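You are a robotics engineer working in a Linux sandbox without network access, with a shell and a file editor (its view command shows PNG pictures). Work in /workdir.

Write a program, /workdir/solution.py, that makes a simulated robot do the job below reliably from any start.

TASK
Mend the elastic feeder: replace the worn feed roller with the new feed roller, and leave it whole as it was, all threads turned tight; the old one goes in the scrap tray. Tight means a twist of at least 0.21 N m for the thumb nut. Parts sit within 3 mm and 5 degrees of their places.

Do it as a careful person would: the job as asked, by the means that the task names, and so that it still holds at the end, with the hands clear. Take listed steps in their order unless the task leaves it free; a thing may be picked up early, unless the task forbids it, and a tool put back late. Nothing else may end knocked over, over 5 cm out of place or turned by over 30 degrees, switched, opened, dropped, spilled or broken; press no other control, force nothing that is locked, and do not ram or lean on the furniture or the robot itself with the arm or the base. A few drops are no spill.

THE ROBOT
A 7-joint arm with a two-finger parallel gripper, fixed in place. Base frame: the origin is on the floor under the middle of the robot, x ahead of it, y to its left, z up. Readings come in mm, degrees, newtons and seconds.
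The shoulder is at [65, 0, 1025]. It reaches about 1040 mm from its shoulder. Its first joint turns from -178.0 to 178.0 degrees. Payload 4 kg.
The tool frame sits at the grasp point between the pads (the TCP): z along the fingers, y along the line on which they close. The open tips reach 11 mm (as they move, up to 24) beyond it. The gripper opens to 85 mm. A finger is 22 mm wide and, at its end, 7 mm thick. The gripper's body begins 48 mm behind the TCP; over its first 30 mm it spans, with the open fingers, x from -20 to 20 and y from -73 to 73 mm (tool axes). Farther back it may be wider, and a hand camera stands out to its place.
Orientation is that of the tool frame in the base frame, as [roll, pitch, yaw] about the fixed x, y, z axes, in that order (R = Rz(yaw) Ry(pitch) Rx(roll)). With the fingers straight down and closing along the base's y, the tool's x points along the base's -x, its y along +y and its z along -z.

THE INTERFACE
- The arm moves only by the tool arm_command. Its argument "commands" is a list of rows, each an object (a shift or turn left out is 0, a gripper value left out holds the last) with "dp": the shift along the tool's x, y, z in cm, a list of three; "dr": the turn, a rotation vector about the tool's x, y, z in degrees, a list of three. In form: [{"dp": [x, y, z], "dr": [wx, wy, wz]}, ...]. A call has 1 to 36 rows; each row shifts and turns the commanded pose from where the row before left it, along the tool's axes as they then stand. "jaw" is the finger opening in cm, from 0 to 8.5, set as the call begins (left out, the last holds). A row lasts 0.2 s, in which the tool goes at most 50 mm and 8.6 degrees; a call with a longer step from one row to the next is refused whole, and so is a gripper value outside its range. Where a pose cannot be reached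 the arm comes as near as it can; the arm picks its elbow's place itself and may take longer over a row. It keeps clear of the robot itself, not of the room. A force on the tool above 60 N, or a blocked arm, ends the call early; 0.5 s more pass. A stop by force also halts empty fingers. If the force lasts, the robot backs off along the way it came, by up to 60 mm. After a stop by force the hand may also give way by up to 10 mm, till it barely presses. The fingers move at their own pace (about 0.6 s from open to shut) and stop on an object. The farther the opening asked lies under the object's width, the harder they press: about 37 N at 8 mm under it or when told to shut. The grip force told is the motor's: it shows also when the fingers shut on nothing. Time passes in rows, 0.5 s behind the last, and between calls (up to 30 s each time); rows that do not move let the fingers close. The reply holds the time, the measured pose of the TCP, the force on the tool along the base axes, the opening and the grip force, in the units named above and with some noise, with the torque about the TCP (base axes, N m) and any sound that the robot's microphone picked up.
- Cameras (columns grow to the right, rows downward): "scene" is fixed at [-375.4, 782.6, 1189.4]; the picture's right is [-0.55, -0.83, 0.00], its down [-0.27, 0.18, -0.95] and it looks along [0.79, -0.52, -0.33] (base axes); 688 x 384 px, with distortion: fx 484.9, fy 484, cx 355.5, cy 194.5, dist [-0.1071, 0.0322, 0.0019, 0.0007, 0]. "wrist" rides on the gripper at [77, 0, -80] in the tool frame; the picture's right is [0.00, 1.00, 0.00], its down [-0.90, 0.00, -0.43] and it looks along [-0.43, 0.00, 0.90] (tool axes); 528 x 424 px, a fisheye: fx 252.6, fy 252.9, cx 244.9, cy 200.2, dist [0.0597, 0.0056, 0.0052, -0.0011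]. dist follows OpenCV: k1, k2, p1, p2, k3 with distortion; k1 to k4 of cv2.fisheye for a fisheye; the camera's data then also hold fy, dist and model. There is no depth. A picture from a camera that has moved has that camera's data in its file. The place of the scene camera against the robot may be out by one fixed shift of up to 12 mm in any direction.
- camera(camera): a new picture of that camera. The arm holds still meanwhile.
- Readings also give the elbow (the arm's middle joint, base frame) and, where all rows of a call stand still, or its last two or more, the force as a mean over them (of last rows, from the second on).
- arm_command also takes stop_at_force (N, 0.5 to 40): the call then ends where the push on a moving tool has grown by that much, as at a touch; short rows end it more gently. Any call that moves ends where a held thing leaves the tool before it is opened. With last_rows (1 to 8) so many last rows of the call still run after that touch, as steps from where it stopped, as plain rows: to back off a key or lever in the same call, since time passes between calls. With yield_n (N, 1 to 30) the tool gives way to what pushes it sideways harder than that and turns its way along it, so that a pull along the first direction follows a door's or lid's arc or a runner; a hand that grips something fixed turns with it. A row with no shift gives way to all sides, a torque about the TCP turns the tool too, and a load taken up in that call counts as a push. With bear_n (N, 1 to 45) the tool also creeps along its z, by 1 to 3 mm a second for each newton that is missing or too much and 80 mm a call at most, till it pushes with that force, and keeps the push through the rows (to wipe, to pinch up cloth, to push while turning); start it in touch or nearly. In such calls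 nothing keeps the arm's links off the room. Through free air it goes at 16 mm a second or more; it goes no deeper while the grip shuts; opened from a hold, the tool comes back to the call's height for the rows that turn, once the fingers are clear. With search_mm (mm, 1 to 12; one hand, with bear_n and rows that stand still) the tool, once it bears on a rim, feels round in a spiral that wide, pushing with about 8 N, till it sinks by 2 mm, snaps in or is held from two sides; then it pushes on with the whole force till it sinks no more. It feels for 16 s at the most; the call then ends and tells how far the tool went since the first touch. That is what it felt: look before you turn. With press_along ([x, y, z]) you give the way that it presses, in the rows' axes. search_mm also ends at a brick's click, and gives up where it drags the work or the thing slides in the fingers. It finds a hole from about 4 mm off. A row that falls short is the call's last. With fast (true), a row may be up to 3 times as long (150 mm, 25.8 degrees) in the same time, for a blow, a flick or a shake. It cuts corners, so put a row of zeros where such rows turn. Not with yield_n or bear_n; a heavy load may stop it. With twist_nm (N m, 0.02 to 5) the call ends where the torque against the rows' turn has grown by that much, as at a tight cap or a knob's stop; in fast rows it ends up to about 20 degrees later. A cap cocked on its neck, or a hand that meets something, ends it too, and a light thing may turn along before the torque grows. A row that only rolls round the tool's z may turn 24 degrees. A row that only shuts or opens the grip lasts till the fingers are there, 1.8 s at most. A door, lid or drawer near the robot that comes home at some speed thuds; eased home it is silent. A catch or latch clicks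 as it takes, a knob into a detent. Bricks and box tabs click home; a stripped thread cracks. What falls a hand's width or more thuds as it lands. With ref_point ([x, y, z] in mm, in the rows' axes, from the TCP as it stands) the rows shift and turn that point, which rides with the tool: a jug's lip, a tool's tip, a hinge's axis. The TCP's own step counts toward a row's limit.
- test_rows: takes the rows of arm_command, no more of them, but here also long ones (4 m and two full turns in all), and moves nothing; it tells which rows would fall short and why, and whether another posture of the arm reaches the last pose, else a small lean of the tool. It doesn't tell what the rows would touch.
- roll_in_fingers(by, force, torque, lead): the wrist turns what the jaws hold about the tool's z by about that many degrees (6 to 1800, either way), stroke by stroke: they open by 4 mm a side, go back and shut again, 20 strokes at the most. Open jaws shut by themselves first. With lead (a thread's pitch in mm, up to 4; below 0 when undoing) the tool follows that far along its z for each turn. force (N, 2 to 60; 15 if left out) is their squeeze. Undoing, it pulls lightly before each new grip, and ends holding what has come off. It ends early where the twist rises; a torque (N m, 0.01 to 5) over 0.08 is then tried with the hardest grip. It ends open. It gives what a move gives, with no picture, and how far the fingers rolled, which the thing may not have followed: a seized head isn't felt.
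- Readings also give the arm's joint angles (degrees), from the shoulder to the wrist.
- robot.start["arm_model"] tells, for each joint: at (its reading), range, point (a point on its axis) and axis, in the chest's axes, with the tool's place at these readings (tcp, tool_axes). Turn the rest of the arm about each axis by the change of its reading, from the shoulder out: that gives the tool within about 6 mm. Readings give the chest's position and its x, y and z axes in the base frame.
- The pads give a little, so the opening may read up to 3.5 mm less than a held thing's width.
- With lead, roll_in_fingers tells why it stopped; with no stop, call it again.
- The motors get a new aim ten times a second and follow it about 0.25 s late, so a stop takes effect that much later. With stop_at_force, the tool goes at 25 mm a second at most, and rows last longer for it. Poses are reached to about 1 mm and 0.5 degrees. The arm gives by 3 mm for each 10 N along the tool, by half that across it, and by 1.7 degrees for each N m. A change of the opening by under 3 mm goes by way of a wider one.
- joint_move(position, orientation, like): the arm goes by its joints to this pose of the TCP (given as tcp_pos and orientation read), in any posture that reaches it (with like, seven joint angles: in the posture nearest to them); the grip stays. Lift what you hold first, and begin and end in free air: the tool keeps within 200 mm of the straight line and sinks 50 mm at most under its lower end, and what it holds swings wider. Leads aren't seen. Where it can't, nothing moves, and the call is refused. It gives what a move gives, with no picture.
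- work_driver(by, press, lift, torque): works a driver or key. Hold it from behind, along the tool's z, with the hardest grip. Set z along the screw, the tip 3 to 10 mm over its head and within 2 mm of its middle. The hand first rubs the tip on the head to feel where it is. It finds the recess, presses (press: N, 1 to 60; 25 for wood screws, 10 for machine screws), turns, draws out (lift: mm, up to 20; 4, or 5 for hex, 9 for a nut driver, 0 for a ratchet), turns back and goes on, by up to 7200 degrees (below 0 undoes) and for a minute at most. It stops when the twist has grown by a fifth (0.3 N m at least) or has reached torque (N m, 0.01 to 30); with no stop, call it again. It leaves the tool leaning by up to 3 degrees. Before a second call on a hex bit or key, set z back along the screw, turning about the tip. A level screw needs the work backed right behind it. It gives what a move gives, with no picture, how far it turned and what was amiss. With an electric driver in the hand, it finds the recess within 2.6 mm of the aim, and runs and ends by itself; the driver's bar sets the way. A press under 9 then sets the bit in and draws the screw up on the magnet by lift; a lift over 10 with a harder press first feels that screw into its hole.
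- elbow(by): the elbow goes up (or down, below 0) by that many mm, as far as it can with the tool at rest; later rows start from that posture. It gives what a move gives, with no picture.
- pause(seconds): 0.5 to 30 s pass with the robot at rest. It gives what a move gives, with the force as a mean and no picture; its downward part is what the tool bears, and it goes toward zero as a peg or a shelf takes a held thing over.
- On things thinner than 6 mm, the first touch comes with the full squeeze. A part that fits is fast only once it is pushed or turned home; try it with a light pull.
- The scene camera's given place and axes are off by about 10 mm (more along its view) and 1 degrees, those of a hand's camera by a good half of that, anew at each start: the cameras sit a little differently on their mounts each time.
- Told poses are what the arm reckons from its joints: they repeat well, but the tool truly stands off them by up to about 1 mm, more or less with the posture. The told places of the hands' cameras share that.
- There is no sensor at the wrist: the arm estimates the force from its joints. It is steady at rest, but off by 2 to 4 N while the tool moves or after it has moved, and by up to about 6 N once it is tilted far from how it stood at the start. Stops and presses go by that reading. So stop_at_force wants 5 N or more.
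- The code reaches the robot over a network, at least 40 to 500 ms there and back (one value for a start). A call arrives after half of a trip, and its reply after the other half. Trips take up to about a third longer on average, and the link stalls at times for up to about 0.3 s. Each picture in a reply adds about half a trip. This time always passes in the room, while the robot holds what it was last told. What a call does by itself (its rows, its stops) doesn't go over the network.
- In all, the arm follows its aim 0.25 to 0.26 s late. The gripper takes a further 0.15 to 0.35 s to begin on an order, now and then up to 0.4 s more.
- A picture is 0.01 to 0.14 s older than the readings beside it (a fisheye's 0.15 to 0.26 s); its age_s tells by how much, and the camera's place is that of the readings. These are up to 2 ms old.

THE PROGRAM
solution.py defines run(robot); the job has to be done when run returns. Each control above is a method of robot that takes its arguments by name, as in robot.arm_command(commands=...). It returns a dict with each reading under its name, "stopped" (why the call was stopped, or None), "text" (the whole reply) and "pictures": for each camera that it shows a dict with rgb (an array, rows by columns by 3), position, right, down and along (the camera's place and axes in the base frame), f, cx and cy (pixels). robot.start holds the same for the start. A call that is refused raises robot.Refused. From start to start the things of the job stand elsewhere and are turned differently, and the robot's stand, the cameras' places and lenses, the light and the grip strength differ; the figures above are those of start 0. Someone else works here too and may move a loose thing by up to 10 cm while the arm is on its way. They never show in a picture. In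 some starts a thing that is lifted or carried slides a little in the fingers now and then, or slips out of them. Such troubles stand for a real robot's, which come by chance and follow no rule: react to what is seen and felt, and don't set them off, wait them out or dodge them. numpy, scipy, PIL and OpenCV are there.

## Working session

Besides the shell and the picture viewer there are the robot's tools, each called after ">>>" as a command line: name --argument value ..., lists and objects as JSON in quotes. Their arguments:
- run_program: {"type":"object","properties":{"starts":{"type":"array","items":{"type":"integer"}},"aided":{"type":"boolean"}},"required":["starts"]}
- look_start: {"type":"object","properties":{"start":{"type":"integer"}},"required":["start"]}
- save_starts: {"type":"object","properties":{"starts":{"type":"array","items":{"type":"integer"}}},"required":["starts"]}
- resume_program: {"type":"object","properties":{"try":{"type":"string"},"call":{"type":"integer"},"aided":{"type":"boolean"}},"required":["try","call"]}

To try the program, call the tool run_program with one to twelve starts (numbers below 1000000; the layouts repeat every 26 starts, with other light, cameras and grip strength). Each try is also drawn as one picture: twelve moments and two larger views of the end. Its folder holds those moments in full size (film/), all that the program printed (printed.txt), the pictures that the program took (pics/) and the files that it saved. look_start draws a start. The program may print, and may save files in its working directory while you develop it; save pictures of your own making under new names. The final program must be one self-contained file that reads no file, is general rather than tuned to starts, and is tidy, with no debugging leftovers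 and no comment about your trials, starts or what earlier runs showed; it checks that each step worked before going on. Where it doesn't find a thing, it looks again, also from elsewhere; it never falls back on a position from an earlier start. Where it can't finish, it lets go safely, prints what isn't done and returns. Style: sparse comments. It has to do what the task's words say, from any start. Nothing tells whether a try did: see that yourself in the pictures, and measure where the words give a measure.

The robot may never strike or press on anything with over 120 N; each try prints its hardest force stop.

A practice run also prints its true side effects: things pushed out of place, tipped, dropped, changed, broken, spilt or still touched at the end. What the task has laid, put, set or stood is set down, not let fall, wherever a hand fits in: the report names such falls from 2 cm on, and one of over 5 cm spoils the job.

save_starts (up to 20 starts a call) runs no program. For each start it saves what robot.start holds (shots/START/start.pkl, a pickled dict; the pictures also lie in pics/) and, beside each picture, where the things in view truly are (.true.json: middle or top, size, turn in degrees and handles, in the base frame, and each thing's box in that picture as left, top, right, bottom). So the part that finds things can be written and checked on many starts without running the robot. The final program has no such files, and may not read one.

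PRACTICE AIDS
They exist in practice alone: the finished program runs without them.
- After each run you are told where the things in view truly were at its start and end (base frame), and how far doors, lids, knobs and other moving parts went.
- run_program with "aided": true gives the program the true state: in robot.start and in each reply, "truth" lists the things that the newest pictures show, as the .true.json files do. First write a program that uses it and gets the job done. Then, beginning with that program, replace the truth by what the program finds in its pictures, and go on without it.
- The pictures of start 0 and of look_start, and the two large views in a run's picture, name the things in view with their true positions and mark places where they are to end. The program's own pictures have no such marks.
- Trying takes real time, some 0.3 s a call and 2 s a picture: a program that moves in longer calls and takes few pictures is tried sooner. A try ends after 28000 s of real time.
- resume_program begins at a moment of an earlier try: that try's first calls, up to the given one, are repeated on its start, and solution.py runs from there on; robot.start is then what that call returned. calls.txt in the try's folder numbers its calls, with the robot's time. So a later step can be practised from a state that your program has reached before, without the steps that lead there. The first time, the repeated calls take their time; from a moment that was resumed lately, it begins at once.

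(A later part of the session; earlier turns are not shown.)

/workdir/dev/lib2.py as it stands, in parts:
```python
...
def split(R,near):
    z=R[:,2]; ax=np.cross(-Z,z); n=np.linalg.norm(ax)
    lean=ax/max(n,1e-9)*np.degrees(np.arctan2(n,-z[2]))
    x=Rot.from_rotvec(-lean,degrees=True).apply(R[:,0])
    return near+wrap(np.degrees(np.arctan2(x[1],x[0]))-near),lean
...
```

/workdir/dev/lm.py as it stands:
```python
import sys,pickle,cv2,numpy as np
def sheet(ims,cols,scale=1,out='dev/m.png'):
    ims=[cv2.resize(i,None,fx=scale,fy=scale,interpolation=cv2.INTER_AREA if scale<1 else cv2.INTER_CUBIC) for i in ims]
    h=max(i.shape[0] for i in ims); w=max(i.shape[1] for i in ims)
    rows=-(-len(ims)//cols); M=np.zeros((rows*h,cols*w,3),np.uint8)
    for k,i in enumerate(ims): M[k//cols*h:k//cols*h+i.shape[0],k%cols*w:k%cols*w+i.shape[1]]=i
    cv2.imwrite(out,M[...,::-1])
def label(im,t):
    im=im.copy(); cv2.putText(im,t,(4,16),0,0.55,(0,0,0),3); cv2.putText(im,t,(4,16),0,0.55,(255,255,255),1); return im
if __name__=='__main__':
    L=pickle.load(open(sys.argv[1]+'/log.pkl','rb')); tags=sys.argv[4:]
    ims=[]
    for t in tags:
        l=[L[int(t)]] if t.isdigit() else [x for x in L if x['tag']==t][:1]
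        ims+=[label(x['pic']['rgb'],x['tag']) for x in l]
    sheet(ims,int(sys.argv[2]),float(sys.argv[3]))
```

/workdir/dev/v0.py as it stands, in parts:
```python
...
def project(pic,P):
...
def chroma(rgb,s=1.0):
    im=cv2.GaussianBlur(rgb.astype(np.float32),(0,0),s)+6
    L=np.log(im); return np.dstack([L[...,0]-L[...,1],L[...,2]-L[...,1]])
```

View /workdir/dev/m.png

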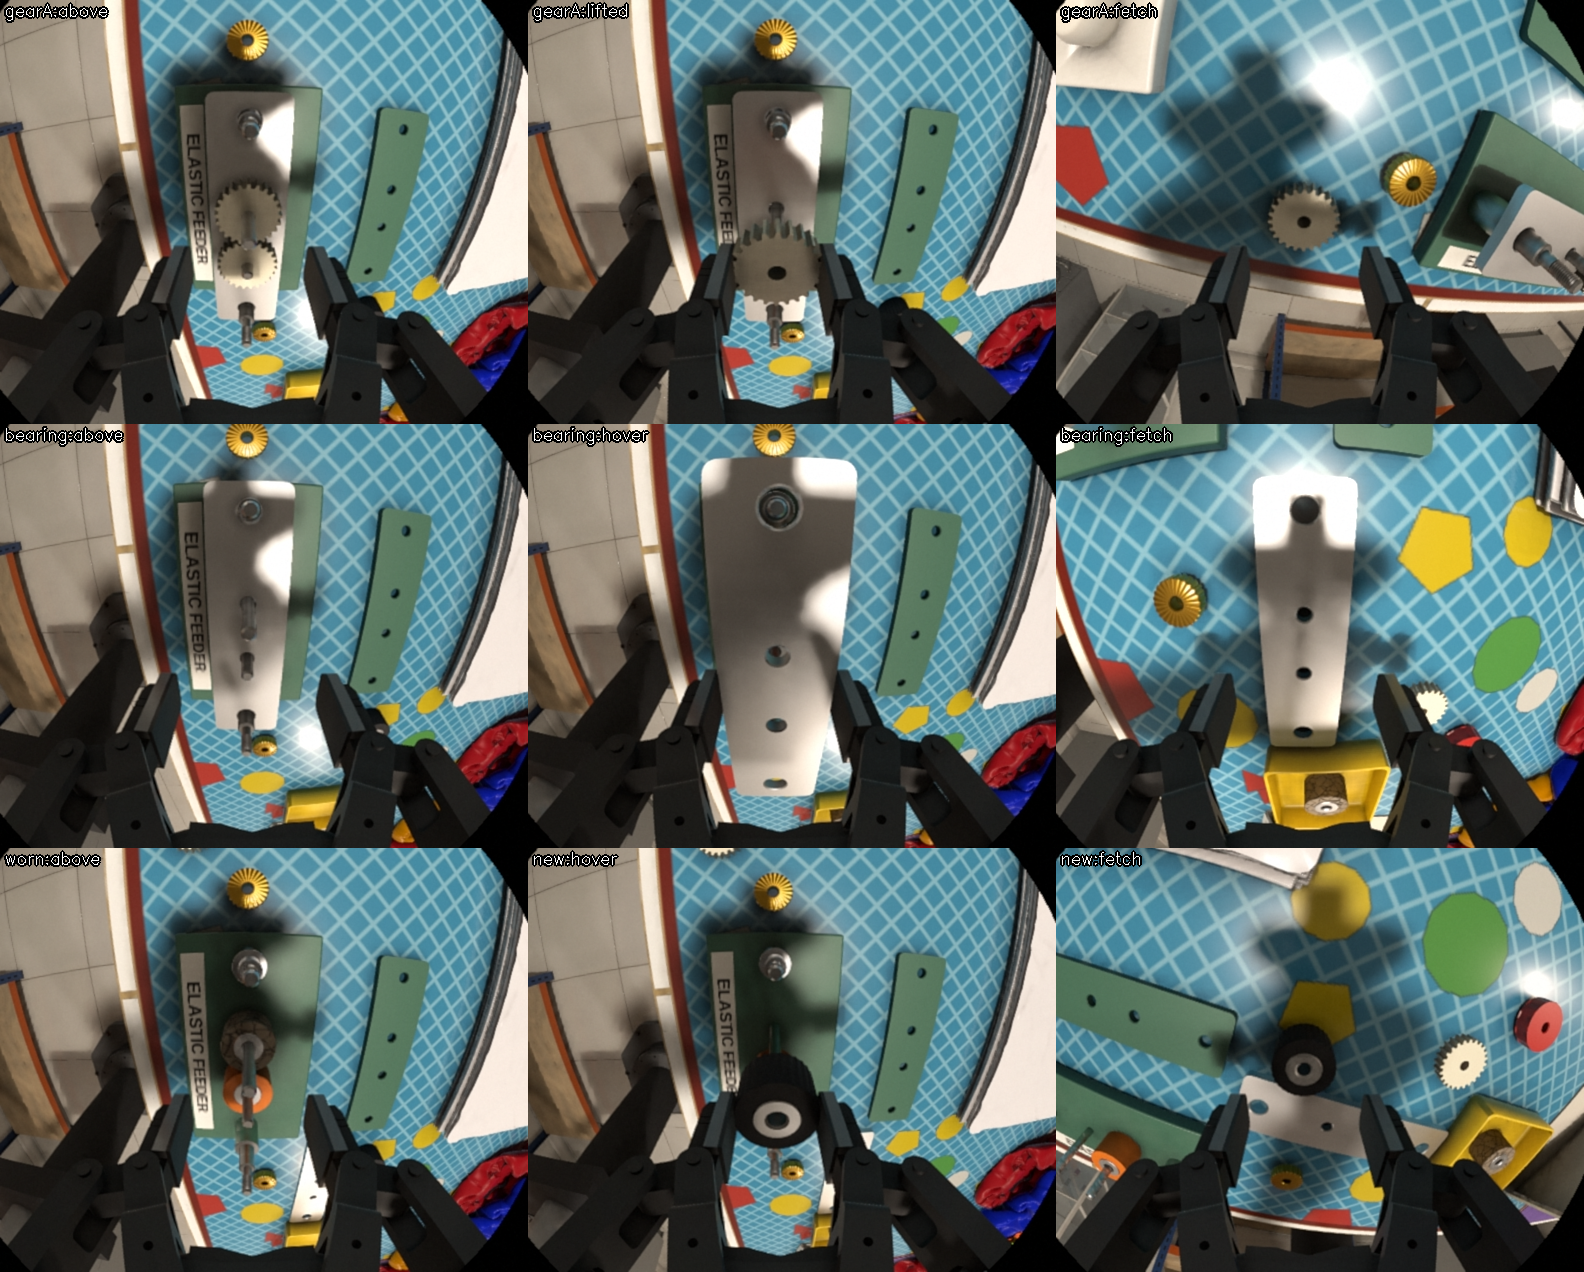

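```bash
cd /workdir; cat > /tmp/z.py <<'E'
import sys; sys.path.insert(0,'dev')
from lm import *
L=pickle.load(open('runs/011_start22/log.pkl','rb'))
def g(t,x,y,w=130,k=0):
    l=[e for e in L if e['tag']==t][k]; im=l['pic']['rgb'][max(0,y-w//2):y+w//2,x-w//2:x+w//2]
    im=(255*(im/255.)**0.75).astype(np.uint8)
    return label(cv2.resize(im,None,fx=390/w,fy=390/w,interpolation=cv2.INTER_CUBIC),t)
sheet([g('wheel:hover',245,265),g('nutA:hover',245,265),g('gearA:hover',245,265),g('new:hover',245,265),
g('wheel:fetch',245,225),g('nutA:fetch',245,225),g('gearA:fetch',245,225),g('new:fetch',245,225),
g('wheel:gripped',245,140),g('gearA:above',245,230),g('worn:above',245,220),g('worn:above',245,110,160)],4)
E
python3 /tmp/z.py
```

```text
(no output)
```

View /workdir/dev/m.png

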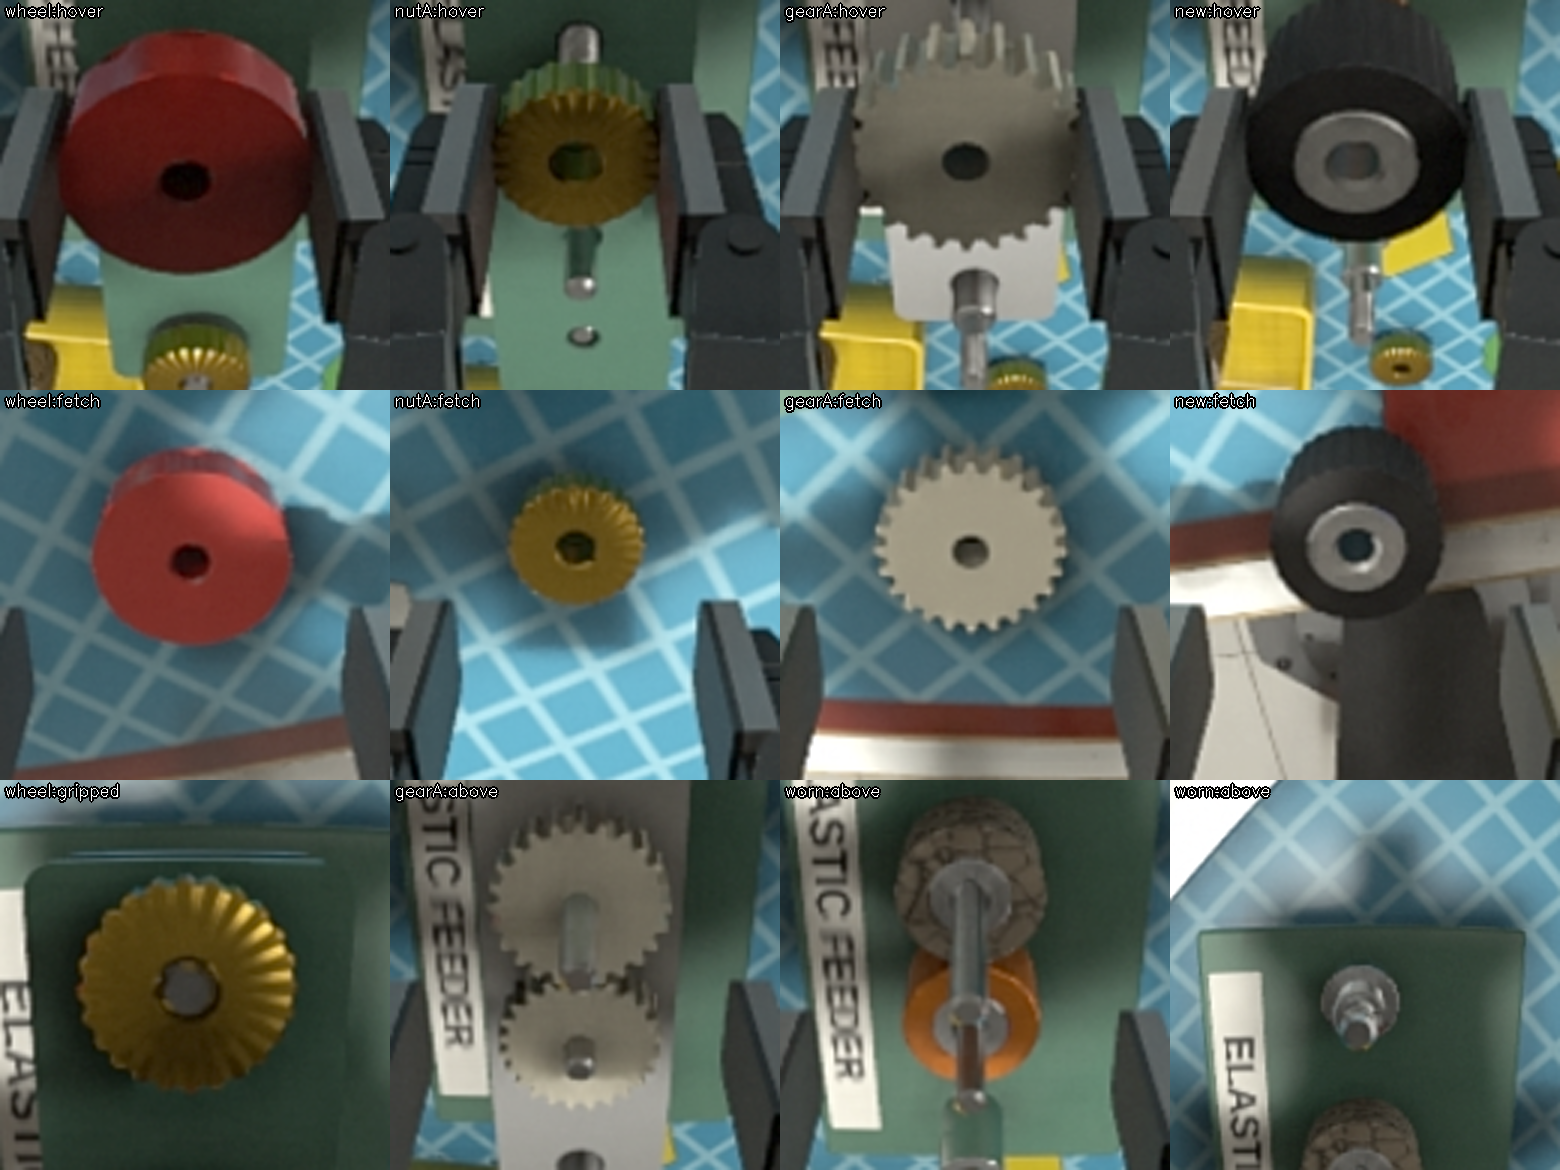

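```bash
cd /workdir; cat > /tmp/sl.py <<'E'
import pickle,numpy as np
from scipy.spatial.transform import Rotation as Rot
N={'wheel':'hand wheel','nutA':'thumb nut','nutB':'thumb nut','top':'top plate','gearA':'gear','gearB':'gear','bearing':'bearing plate','worn':'worn feed roller','new':'feed roller'}
for s in (7,8,22,23,17):
    L=pickle.load(open(f'runs/011_start{s}/log.pkl','rb')); out={}
    for e in L:
        if ':' not in e['tag']: continue
        n,t=e['tag'].split(':')
        if t not in('gripped','off','lifted','lowered','regripped','hover'): continue
        p=np.array(e['r']['tcp_pos']); R=Rot.from_euler('xyz',e['r']['orientation'],degrees=True).as_matrix()
        l=[x for x in e['truth'] if x['name']==N[n]]
        if not l: continue
        x=min(l,key=lambda x:np.linalg.norm(np.array(x['centre'])-p)); d=R.T@(np.array(x['centre'])-p)
        out.setdefault(n,[]).append('%s %.0f,%.0f,%.0f t%d'%(t[:3],*d,x['tilt']))
    print(s)
    for n,v in out.items(): print('  ',n,' | '.join(v))
E
python3 /tmp/sl.py; python3 -c "
import json;print(json.dumps(json.load(open('/workdir/shots/0/scene.true.json')) if 0 else 0))"; ls shots/0; python3 -c "
import pickle;L=pickle.load(open('/workdir/runs/011_start7/log.pkl','rb'))
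for t in L[2]['truth']: print(t)"
```

```text
7
   wheel gri -0,0,16 t0 | lif -0,1,16 t0 | low 0,-0,16 t0 | reg 0,0,15 t1 | hov 1,-0,15 t1
   nutA off -0,-0,19 t0 | lif 1,0,19 t0 | low 0,-0,19 t0 | reg 0,-1,19 t0 | hov 1,-0,19 t0
   nutB off 1,-0,21 t0 | lif 1,-0,20 t0 | low 0,-1,20 t0 | reg 0,-0,18 t1 | hov 1,-0,18 t1
   top gri 0,-0,18 t0 | lif 0,-0,18 t0 | low -1,-0,18 t0 | reg -0,-0,17 t0 | hov 0,-0,18 t0
   gearA gri -0,-0,18 t0 | lif -0,0,18 t0 | low -1,0,19 t0 | reg 0,-0,17 t0 | hov 1,-0,17 t0
   gearB gri -0,0,18 t0 | lif 1,0,18 t0 | low -1,-0,18 t0 | reg 0,0,18 t0 | hov -0,0,18 t0
   bearing gri 0,-0,18 t0 | lif 0,-0,18 t0 | low -0,-2,18 t6 | reg 0,-1,18 t0 | hov -1,0,18 t0
   worn gri 0,-0,27 t0 | lif 0,0,27 t0 | low -1,-0,27 t0
   new reg 0,0,27 t0 | hov 1,-1,27 t0
8
   wheel gri 0,0,16 t1 | lif 0,0,16 t1 | low 1,1,16 t1 | reg 1,-0,16 t1 | hov 0,-1,16 t1
   nutA off -1,-1,20 t0 | lif -1,0,20 t0 | low -1,0,20 t0 | reg 0,-0,18 t1 | hov 1,0,18 t1
   nutB off -0,0,19 t0 | lif -1,-0,20 t0 | low -1,0,23 t2 | reg 1,0,18 t0 | hov 0,-0,18 t0
   top gri 1,0,18 t0 | lif -0,-0,18 t0 | low -0,0,18 t0 | reg 1,1,17 t0 | hov 1,-0,17 t0
   gearA gri -0,0,18 t0 | lif 1,0,18 t0 | low -0,-1,18 t0 | reg -0,-0,19 t0 | hov 0,-0,18 t0
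   gearB gri 1,0,18 t0 | lif 1,-0,18 t0 | low 1,-1,18 t0 | reg -0,-0,18 t0 | hov -1,-0,18 t1
   bearing gri 0,-0,18 t1 | lif 0,0,18 t1 | low 1,0,17 t1 | reg -1,1,19 t0 | hov -1,0,19 t0
   worn gri 1,-0,26 t0 | lif 1,0,26 t0 | low 1,0,26 t0
   new reg 1,0,27 t0 | hov 1,-0,27 t0
22
   wheel gri 0,-0,17 t1 | lif 0,0,17 t1 | low 0,-0,17 t1 | reg 0,0,15 t1 | hov 1,0,14 t1
   nutA off -0,0,19 t0 | lif 0,0,20 t0 | low -0,0,20 t0 | reg 0,0,19 t1 | hov 0,1,18 t1
   nutB off -0,-0,20 t1 | lif -0,-1,20 t1 | low 0,0,20 t1 | reg -0,-0,18 t0 | hov -1,-0,20 t0
   top gri 1,-0,18 t0 | lif 0,0,18 t0 | low 0,-0,18 t0 | reg 0,-0,18 t0 | hov 0,-1,19 t0
   gearA gri -0,0,18 t0 | lif -0,-1,19 t0 | low -1,-0,18 t0 | reg 0,-0,19 t0 | hov 0,-0,19 t0
   gearB gri 0,-0,18 t0 | lif 0,-0,18 t0 | low -0,1,18 t0 | reg -0,0,19 t0 | hov -0,0,18 t0
   bearing gri 0,-0,18 t1 | lif -1,0,18 t1 | low -1,-0,19 t1 | reg -1,-0,18 t0 | hov 1,-1,17 t0
   worn gri 0,-0,26 t0 | lif -0,-0,26 t0 | low -1,0,27 t0
   new reg -0,-0,27 t0 | hov 0,-0,27 t0
23
   wheel gri 1,0,16 t1 | lif 1,-1,17 t1 | low -1,-0,17 t1 | reg 0,0,15 t1 | hov 1,-0,14 t2
   nutA off 0,0,19 t1 | lif 1,-0,20 t0 | low -1,0,21 t1 | reg 1,-0,18 t1 | hov 1,-0,127 t0
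   nutB off 0,0,20 t0 | lif 0,-0,20 t0 | low 0,-0,20 t0 | reg -0,-0,19 t0 | hov 0,-0,19 t1
   top gri -1,0,18 t0 | lif -0,0,18 t0 | low -0,-0,21 t0 | reg -0,-0,19 t0 | hov -0,0,19 t0
   gearA gri -0,-0,18 t0 | lif 0,1,17 t0 | low -1,-0,14 t0 | reg -1,-0,17 t0 | hov 0,-0,17 t4
   gearB gri -0,-0,18 t0 | lif -0,0,18 t0 | low -0,-0,18 t0 | reg -8,0,17 t0 | hov -7,-0,16 t2
   bearing gri 0,-0,18 t1 | lif -1,1,18 t1 | low -0,1,18 t1 | reg -1,0,18 t0 | hov 0,0,22 t1
   worn gri 1,-0,27 t0 | lif 0,0,27 t0 | low 0,0,28 t0
   new reg 1,-0,27 t0 | hov 2,0,26 t0
17
   wheel gri 1,-1,16 t1 | lif 0,0,16 t1 | low 0,-1,16 t1 | reg 1,-0,15 t2 | hov 1,-1,16 t2
   nutA off -0,0,19 t0 | lif -0,-0,20 t0 | low -0,-1,20 t0 | reg -1,0,19 t1 | hov -2,0,19 t1
   nutB off -0,0,19 t0 | lif -0,-1,20 t0 | low 0,0,19 t0 | reg -5,0,17 t1 | hov -5,-0,17 t1
   top gri -0,0,18 t0 | lif -1,-1,18 t1 | low -0,0,18 t0 | reg -1,0,18 t0 | hov -0,0,22 t2
   gearA gri -0,-1,18 t0 | lif -0,-0,19 t0 | low -0,0,18 t0 | reg 3,-1,18 t1 | hov 3,-0,17 t1
   gearB gri 0,-0,18 t0 | lif 1,-0,19 t0 | low -0,-0,18 t0 | reg -0,-1,18 t0 | hov -0,-1,18 t2
   bearing gri -0,0,18 t0 | lif 0,-1,18 t0 | low -0,0,18 t0 | reg 1,-0,18 t0 | hov 1,1,18 t1
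   worn gri 0,-0,27 t0 | lif 7,-5,131 t0 | low 112,-233,22 t0
   new reg -5,0,24 t0 | hov -5,-0,23 t1
0
pics
start.pkl
{'name': 'elastic feeder base', 'centre': [412.0, -456.0, 754.0], 'size': [200.0, 112.0, 101.0], 'yaw': 178.0, 'tilt': 0, 'foot_top_z': [704.0, 805.0]}
{'name': 'feed roller', 'centre': [255.0, -602.0, 719.0], 'size': [40.0, 39.0, 30.0], 'yaw': -91.0, 'tilt': 0, 'foot_top_z': [704.0, 734.0]}
{'name': 'pinch roller', 'centre': [391.0, -456.0, 735.0], 'size': [40.0, 39.0, 30.0], 'yaw': 178.0, 'tilt': 0, 'foot_top_z': [720.0, 750.0]}
{'name': 'bearing plate', 'centre': [412.0, -456.0, 758.0], 'size': [190.0, 52.0, 8.0], 'yaw': 178.0, 'tilt': 0, 'foot_top_z': [754.0, 762.0]}
{'name': 'gear', 'centre': [432.0, -457.0, 768.0], 'size': [40.0, 39.0, 12.0], 'yaw': 178.0, 'tilt': 0, 'foot_top_z': [762.0, 774.0]}
{'name': 'gear', 'centre': [391.0, -456.0, 768.0], 'size': [40.0, 39.0, 12.0], 'yaw': -175.0, 'tilt': 0, 'foot_top_z': [762.0, 774.0]}
{'name': 'top plate', 'centre': [412.0, -456.0, 781.0], 'size': [190.0, 52.0, 8.0], 'yaw': 178.0, 'tilt': 0, 'foot_top_z': [777.0, 785.0]}
{'name': 'hand wheel', 'centre': [432.0, -457.0, 794.0], 'size': [44.0, 44.0, 18.0], 'yaw': 178.0, 'tilt': 0, 'foot_top_z': [785.0, 803.0]}
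{'name': 'thumb nut', 'centre': [490.0, -460.0, 792.0], 'size': [30.0, 30.0, 15.0], 'yaw': 178.0, 'tilt': 0, 'foot_top_z': [785.0, 800.0]}
{'name': 'thumb nut', 'centre': [334.0, -453.0, 792.0], 'size': [30.0, 30.0, 15.0], 'yaw': 178.0, 'tilt': 0, 'foot_top_z': [785.0, 800.0]}
{'name': 'worn feed roller', 'centre': [432.0, -457.0, 735.0], 'size': [40.0, 39.0, 30.0], 'yaw': 178.0, 'tilt': 0, 'foot_top_z': [720.0, 750.0]}
{'name': 'scrap', 'top': [40.0, -560.0, 708.0], 'size': [114.0, 94.0], 'yaw': 180.0}
```

```bash
cd /workdir; cat > /tmp/sc.py <<'E'
import sys; sys.path.insert(0,'dev')
from lm import *; from v0 import *
import json,glob
ims=[]
for s in range(26):
    st=pickle.load(open(f'shots/{s}/start.pkl','rb')); p=st['pictures']['scene']
    tr=json.load(open(glob.glob(f'shots/{s}/pics/*scene.true.json')[0])); tr=tr if isinstance(tr,list) else tr[list(tr)[-1]]
    g=np.arange(-900,1100,8.); X,Y=np.meshgrid(g,g-100,indexing='ij')
    uv=project(p,np.dstack([X,Y,X*0+704])).astype(np.float32)
    im=cv2.remap(p['rgb'],uv,None,1); ch=chroma(p['rgb'],1.5)
    m=((ch[...,0]<-0.2)&(ch[...,1]>0.05)&(ch[...,1]<0.4)&(p['rgb'].max(2)>35)).astype(np.uint8)
    M=cv2.remap(m,uv,None,0); r=np.hypot(X-60,Y); M[(r>900)]=0
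    c=np.array([X[M>0].mean(),Y[M>0].mean()])
    px=lambda q:(int((q[1]+1000)/8),int((q[0]+900)/8))
    cv2.circle(im,px(c),3,(255,0,255),-1); cv2.circle(im,px([60,0]),int(730/8),(255,255,255),1)
    d={t['name']:t for t in tr}
    az=lambda q:np.degrees(np.arctan2(q[1],q[0]-60)); rr=lambda q:np.hypot(q[1],q[0]-60)
    o='%d mat az %.0f r %.0f n %d |'%(s,az(c),rr(c),M.sum())
    for n,k in(('elastic feeder base','centre'),('feed roller','centre'),('scrap','top')):
        if n in d: q=d[n][k]; cv2.circle(im,px(q),2,(255,0,0),-1); o+=' %s %.0f/%.0f'%(n[:5],az(q)-az(c),rr(q))
    print(o); ims.append(label(im,str(s)))
sheet(ims,7,0.9)
E
python3 /tmp/sc.py
```

```text
0 mat az 27 r 513 n 3709 | elast 31/667 feed  11/583
1 mat az -73 r 567 n 3615 | elast 23/652 feed  -15/538 scrap 4/622
2 mat az -73 r 473 n 3466 | elast 26/546 feed  -12/413 scrap 2/481
3 mat az 44 r 559 n 3232 | elast 13/566 feed  -3/501 scrap -16/604
4 mat az 38 r 578 n 3406 | elast 2/582 feed  -14/670 scrap -24/719
5 mat az -14 r 492 n 3484 | elast 0/475 feed  -39/301 scrap -38/420
6 mat az -30 r 447 n 4531 | elast 26/576 feed  5/521 scrap -17/342
7 mat az -65 r 556 n 1979 | elast 13/576 feed  -7/633
8 mat az -28 r 451 n 4323 | elast 9/456 feed  4/277 scrap -24/420
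9 mat az -30 r 504 n 3622 | elast 17/507 feed  -5/340 scrap -22/420
10 mat az 37 r 584 n 3703 | elast 21/605 feed  7/616 scrap 3/392
11 mat az -14 r 533 n 2266 | elast 16/607 feed  5/435 scrap -8/516
12 mat az 3 r 523 n 3918 | elast 17/677 feed  -1/660 scrap -17/669
13 mat az 23 r 562 n 3535 | elast 24/482 feed  -4/583 scrap -17/621
14 mat az -25 r 539 n 3311 | elast 18/623 feed  -11/457 scrap -27/415
15 mat az 23 r 482 n 3952 | elast 15/542 feed  -1/405 scrap -17/452
16 mat az -32 r 625 n 3310 | elast 11/640 feed  -6/629 scrap -4/419
17 mat az 32 r 468 n 4060 | elast 2/448 feed  18/335 scrap -26/291
18 mat az -70 r 595 n 2807 | elast 7/659 feed  -21/482 scrap -17/603
19 mat az -42 r 533 n 3794 | elast -10/617 feed  -22/572 scrap -32/743
20 mat az -10 r 543 n 3576 | elast 4/572 feed  -7/387 scrap -30/470
21 mat az -14 r 603 n 3443 | elast 9/615 feed  -3/455 scrap -25/470
22 mat az -67 r 416 n 2439 | elast -13/670 feed  -33/432
23 mat az -13 r 519 n 3044 | elast 14/597 feed  -13/441 scrap -38/471
24 mat az -30 r 538 n 3919 | elast 17/618 feed  6/439 scrap -12/510
25 mat az 20 r 639 n 3503 | elast 27/698 feed  -7/435 scrap 7/581
```

View /workdir/dev/m.png

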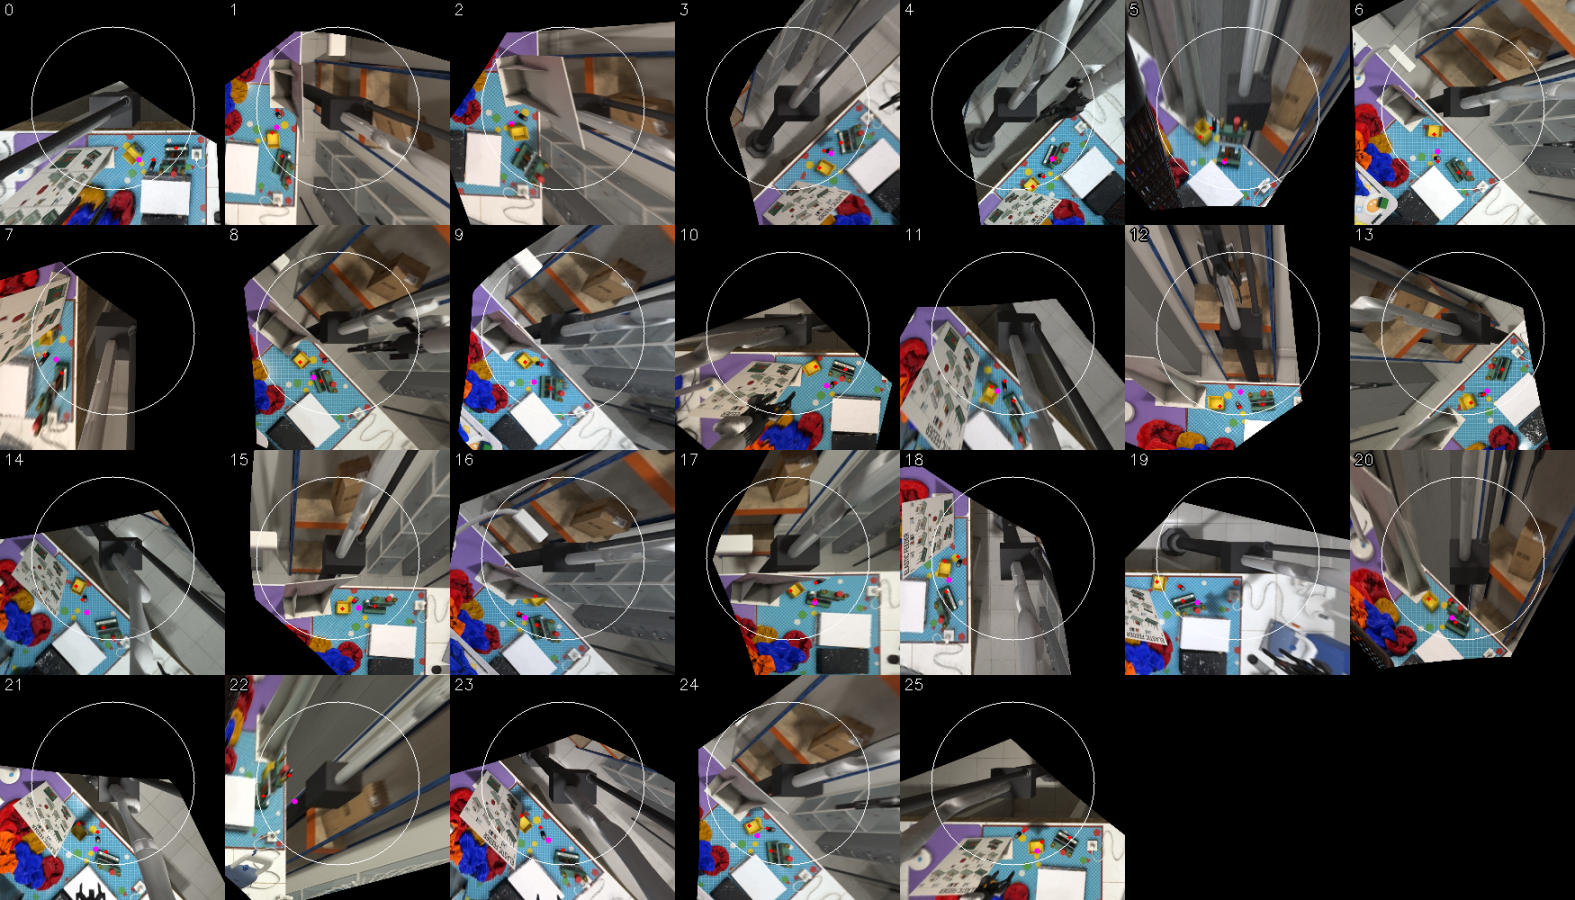

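```bash
cd /workdir; cat > /tmp/mt.py <<'E'
import pickle,numpy as np
from scipy.spatial.transform import Rotation as Rot
np.set_printoptions(precision=2,suppress=True)
for s in (7,22):
    L=pickle.load(open(f'runs/011_start{s}/log.pkl','rb')); out={}
    print({k:v for k,v in L[0]['pic'].items() if k!='rgb'})
    for e in L:
        p=np.array(e['r']['tcp_pos']); R=Rot.from_euler('xyz',e['r']['orientation'],degrees=True).as_matrix(); c=e['pic']
        C=np.array([c['right'],c['down'],c['along']]).T
        out.setdefault(e['tag'].split(':')[-1],[]).append([*(R.T@(c['position']-p)),*Rot.from_matrix(R.T@C).as_euler('zyx',degrees=True)])
    for k,v in out.items(): print(k,len(v),np.mean(v,0),np.std(v,0))
E
python3 /tmp/mt.py
```

```text
{'position': array([ 619.7, -253.8, 1123.9]), 'right': array([-0.41, -0.91, -0.01]), 'down': array([-0.89,  0.4 ,  0.23]), 'along': array([-0.21,  0.1 , -0.97]), 'f': 252.6, 'cx': 244.9, 'cy': 200.2, 'fy': 252.9, 'dist': array([ 0.06,  0.01,  0.01, -0.  ]), 'model': 'fisheye', 'age_s': 0.179}
survey 3 [ 76.53   0.12 -79.66  90.03 -25.46   0.05] [0.23 0.39 0.06 0.03 0.02 0.05]
calib 4 [ 76.73  -0.05 -79.73  90.06 -25.44   0.02] [0.48 0.19 0.17 0.04 0.05 0.02]
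above 8 [ 76.75  -0.27 -79.73  90.05 -25.42   0.04] [0.13 0.08 0.09 0.03 0.03 0.04]
gripped 6 [ 76.73  -0.34 -79.76  90.05 -25.41   0.08] [0.17 0.13 0.15 0.04 0.03 0.04]
lifted 8 [ 76.73  -0.16 -79.91  90.04 -25.39   0.07] [0.18 0.18 0.21 0.04 0.03 0.05]
lowered 8 [ 76.42  -0.47 -79.38  90.06 -25.51   0.09] [0.47 0.42 0.36 0.06 0.06 0.05]
parked 8 [ 76.87   0.05 -79.84  90.04 -25.45   0.07] [0.21 0.21 0.27 0.03 0.06 0.05]
loosened 1 [ 77.18   0.25 -79.63  90.07 -25.54  -0.05] [0. 0. 0. 0. 0. 0.]
off 2 [ 77.19   0.19 -79.55  90.02 -25.51  -0.06] [0.22 0.02 0.28 0.   0.03 0.03]
fetch 8 [ 76.63  -0.3  -79.55  90.05 -25.47   0.09] [0.21 0.33 0.46 0.02 0.05 0.04]
regripped 8 [ 76.63  -0.12 -79.78  90.05 -25.46   0.08] [0.19 0.23 0.16 0.05 0.05 0.03]
hover 8 [ 76.81  -0.29 -79.71  90.04 -25.36   0.07] [0.33 0.29 0.41 0.1  0.1  0.03]
insert 8 [ 76.82  -0.22 -79.74  90.04 -25.44   0.02] [0.3  0.19 0.1  0.03 0.04 0.07]
fitted 6 [ 76.96   0.03 -79.79  90.03 -25.42   0.07] [0.14 0.41 0.28 0.05 0.02 0.03]
screw 12 [ 77.25   0.   -79.71  89.99 -25.51  -0.07] [0.14 0.21 0.16 0.06 0.04 0.04]
tight 2 [ 76.95  -0.34 -79.78  90.03 -25.38  -0.02] [0.14 0.13 0.18 0.01 0.01 0.06]
end 1 [ 76.84  -0.41 -79.8   90.07 -25.44   0.08] [0. 0. 0. 0. 0. 0.]
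{'position': array([ 441.1, -486.5, 1120.9]), 'right': array([-0.79, -0.62,  0.  ]), 'down': array([-0.6 ,  0.76,  0.24]), 'along': array([-0.15,  0.18, -0.97]), 'f': 252.6, 'cx': 244.9, 'cy': 200.2, 'fy': 252.9, 'dist': array([ 0.06,  0.01,  0.01, -0.  ]), 'model': 'fisheye', 'age_s': 0.218}
survey 3 [ 75.44   0.49 -77.2   89.91 -25.42  -0.05] [0.34 0.26 0.11 0.01 0.01 0.06]
calib 4 [ 75.37  -0.27 -77.17  89.86 -25.46  -0.11] [0.31 0.41 0.42 0.05 0.09 0.03]
above 8 [ 75.24  -0.12 -77.05  89.92 -25.53  -0.11] [0.1  0.18 0.11 0.02 0.02 0.03]
gripped 6 [ 75.29  -0.09 -77.09  89.92 -25.54  -0.1 ] [0.09 0.07 0.2  0.02 0.02 0.03]
lifted 8 [ 75.27  -0.05 -76.97  89.92 -25.53  -0.11] [0.09 0.16 0.2  0.03 0.02 0.03]
lowered 8 [ 75.32   0.31 -76.85  89.91 -25.49  -0.07] [0.38 0.42 0.46 0.03 0.06 0.05]
parked 8 [ 75.64   0.39 -76.9   89.92 -25.46  -0.07] [0.32 0.2  0.23 0.02 0.04 0.05]
loosened 1 [ 76.36  -0.15 -77.17  89.84 -25.56   0.05] [0. 0. 0. 0. 0. 0.]
off 2 [ 75.78  -0.42 -77.12  89.9  -25.55   0.  ] [0.26 0.01 0.09 0.01 0.01 0.01]
fetch 8 [ 75.64   0.22 -77.05  89.9  -25.45  -0.1 ] [0.26 0.45 0.52 0.04 0.08 0.1 ]
regripped 8 [ 75.6    0.25 -77.04  89.91 -25.47  -0.07] [0.36 0.26 0.14 0.03 0.06 0.02]
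hover 8 [ 75.25  -0.08 -77.08  89.95 -25.57  -0.13] [0.16 0.15 0.23 0.05 0.07 0.07]
insert 9 [ 75.25  -0.22 -77.17  89.91 -25.51  -0.08] [0.2  0.31 0.2  0.02 0.03 0.05]
fitted 6 [ 75.2    0.12 -77.11  89.93 -25.52  -0.1 ] [0.21 0.16 0.23 0.03 0.04 0.02]
screw 12 [ 75.76  -0.45 -77.06  89.9  -25.55  -0.  ] [0.18 0.15 0.09 0.02 0.03 0.05]
tight 2 [ 75.34  -0.16 -77.22  89.89 -25.56  -0.06] [0.21 0.18 0.02 0.03 0.04 0.  ]
searched 1 [ 75.35   0.08 -77.16  89.96 -25.46  -0.09] [0. 0. 0. 0. 0. 0.]
end 1 [ 75.04   0.14 -76.97  89.87 -25.49  -0.09] [0. 0. 0. 0. 0. 0.]
```

```bash
cd /workdir; cat > /tmp/rect.py <<'E'
import sys; sys.path.insert(0,'dev')
from lm import *; from v0 import *
L=pickle.load(open('runs/011_start7/log.pkl','rb'))
c=np.array([411.7,-456.3,704]); y=np.radians(177.7); u=np.array([np.cos(y),np.sin(y),0]); v=np.array([-u[1],u[0],0])
def rect(e,z,s=0.3,a=115,b=70):
    U,V=np.meshgrid(np.arange(-a,a,s),np.arange(b,-b,-s))
    P=c+U[...,None]*u+V[...,None]*v+np.array([0,0,z])
    im=cv2.remap(e['pic']['rgb'],project(e['pic'],P).astype(np.float32),None,cv2.INTER_CUBIC)
    im=(255*(im/255.)**0.7).astype(np.uint8)
    for x in range(-110,111,10): cv2.line(im,(int((x+a)/s),0),(int((x+a)/s),8 if x%50 else 16),(255,0,0))
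    for x in range(-60,61,10): cv2.line(im,(0,int((b-x)/s)),(8 if x%50 else 16,int((b-x)/s)),(255,0,0))
    return label(im,e['tag']+' z%d'%z)
g=lambda t,k=0:[e for e in L if e['tag']==t][k]
sheet([rect(g('calib',0),16),rect(g('calib',2),16),rect(g('worn:above'),16),rect(g('bearing:above'),58),rect(g('top:above'),81),rect(g('worn:above'),50)],2)
E
python3 /tmp/rect.py
```

```text
(no output)
```

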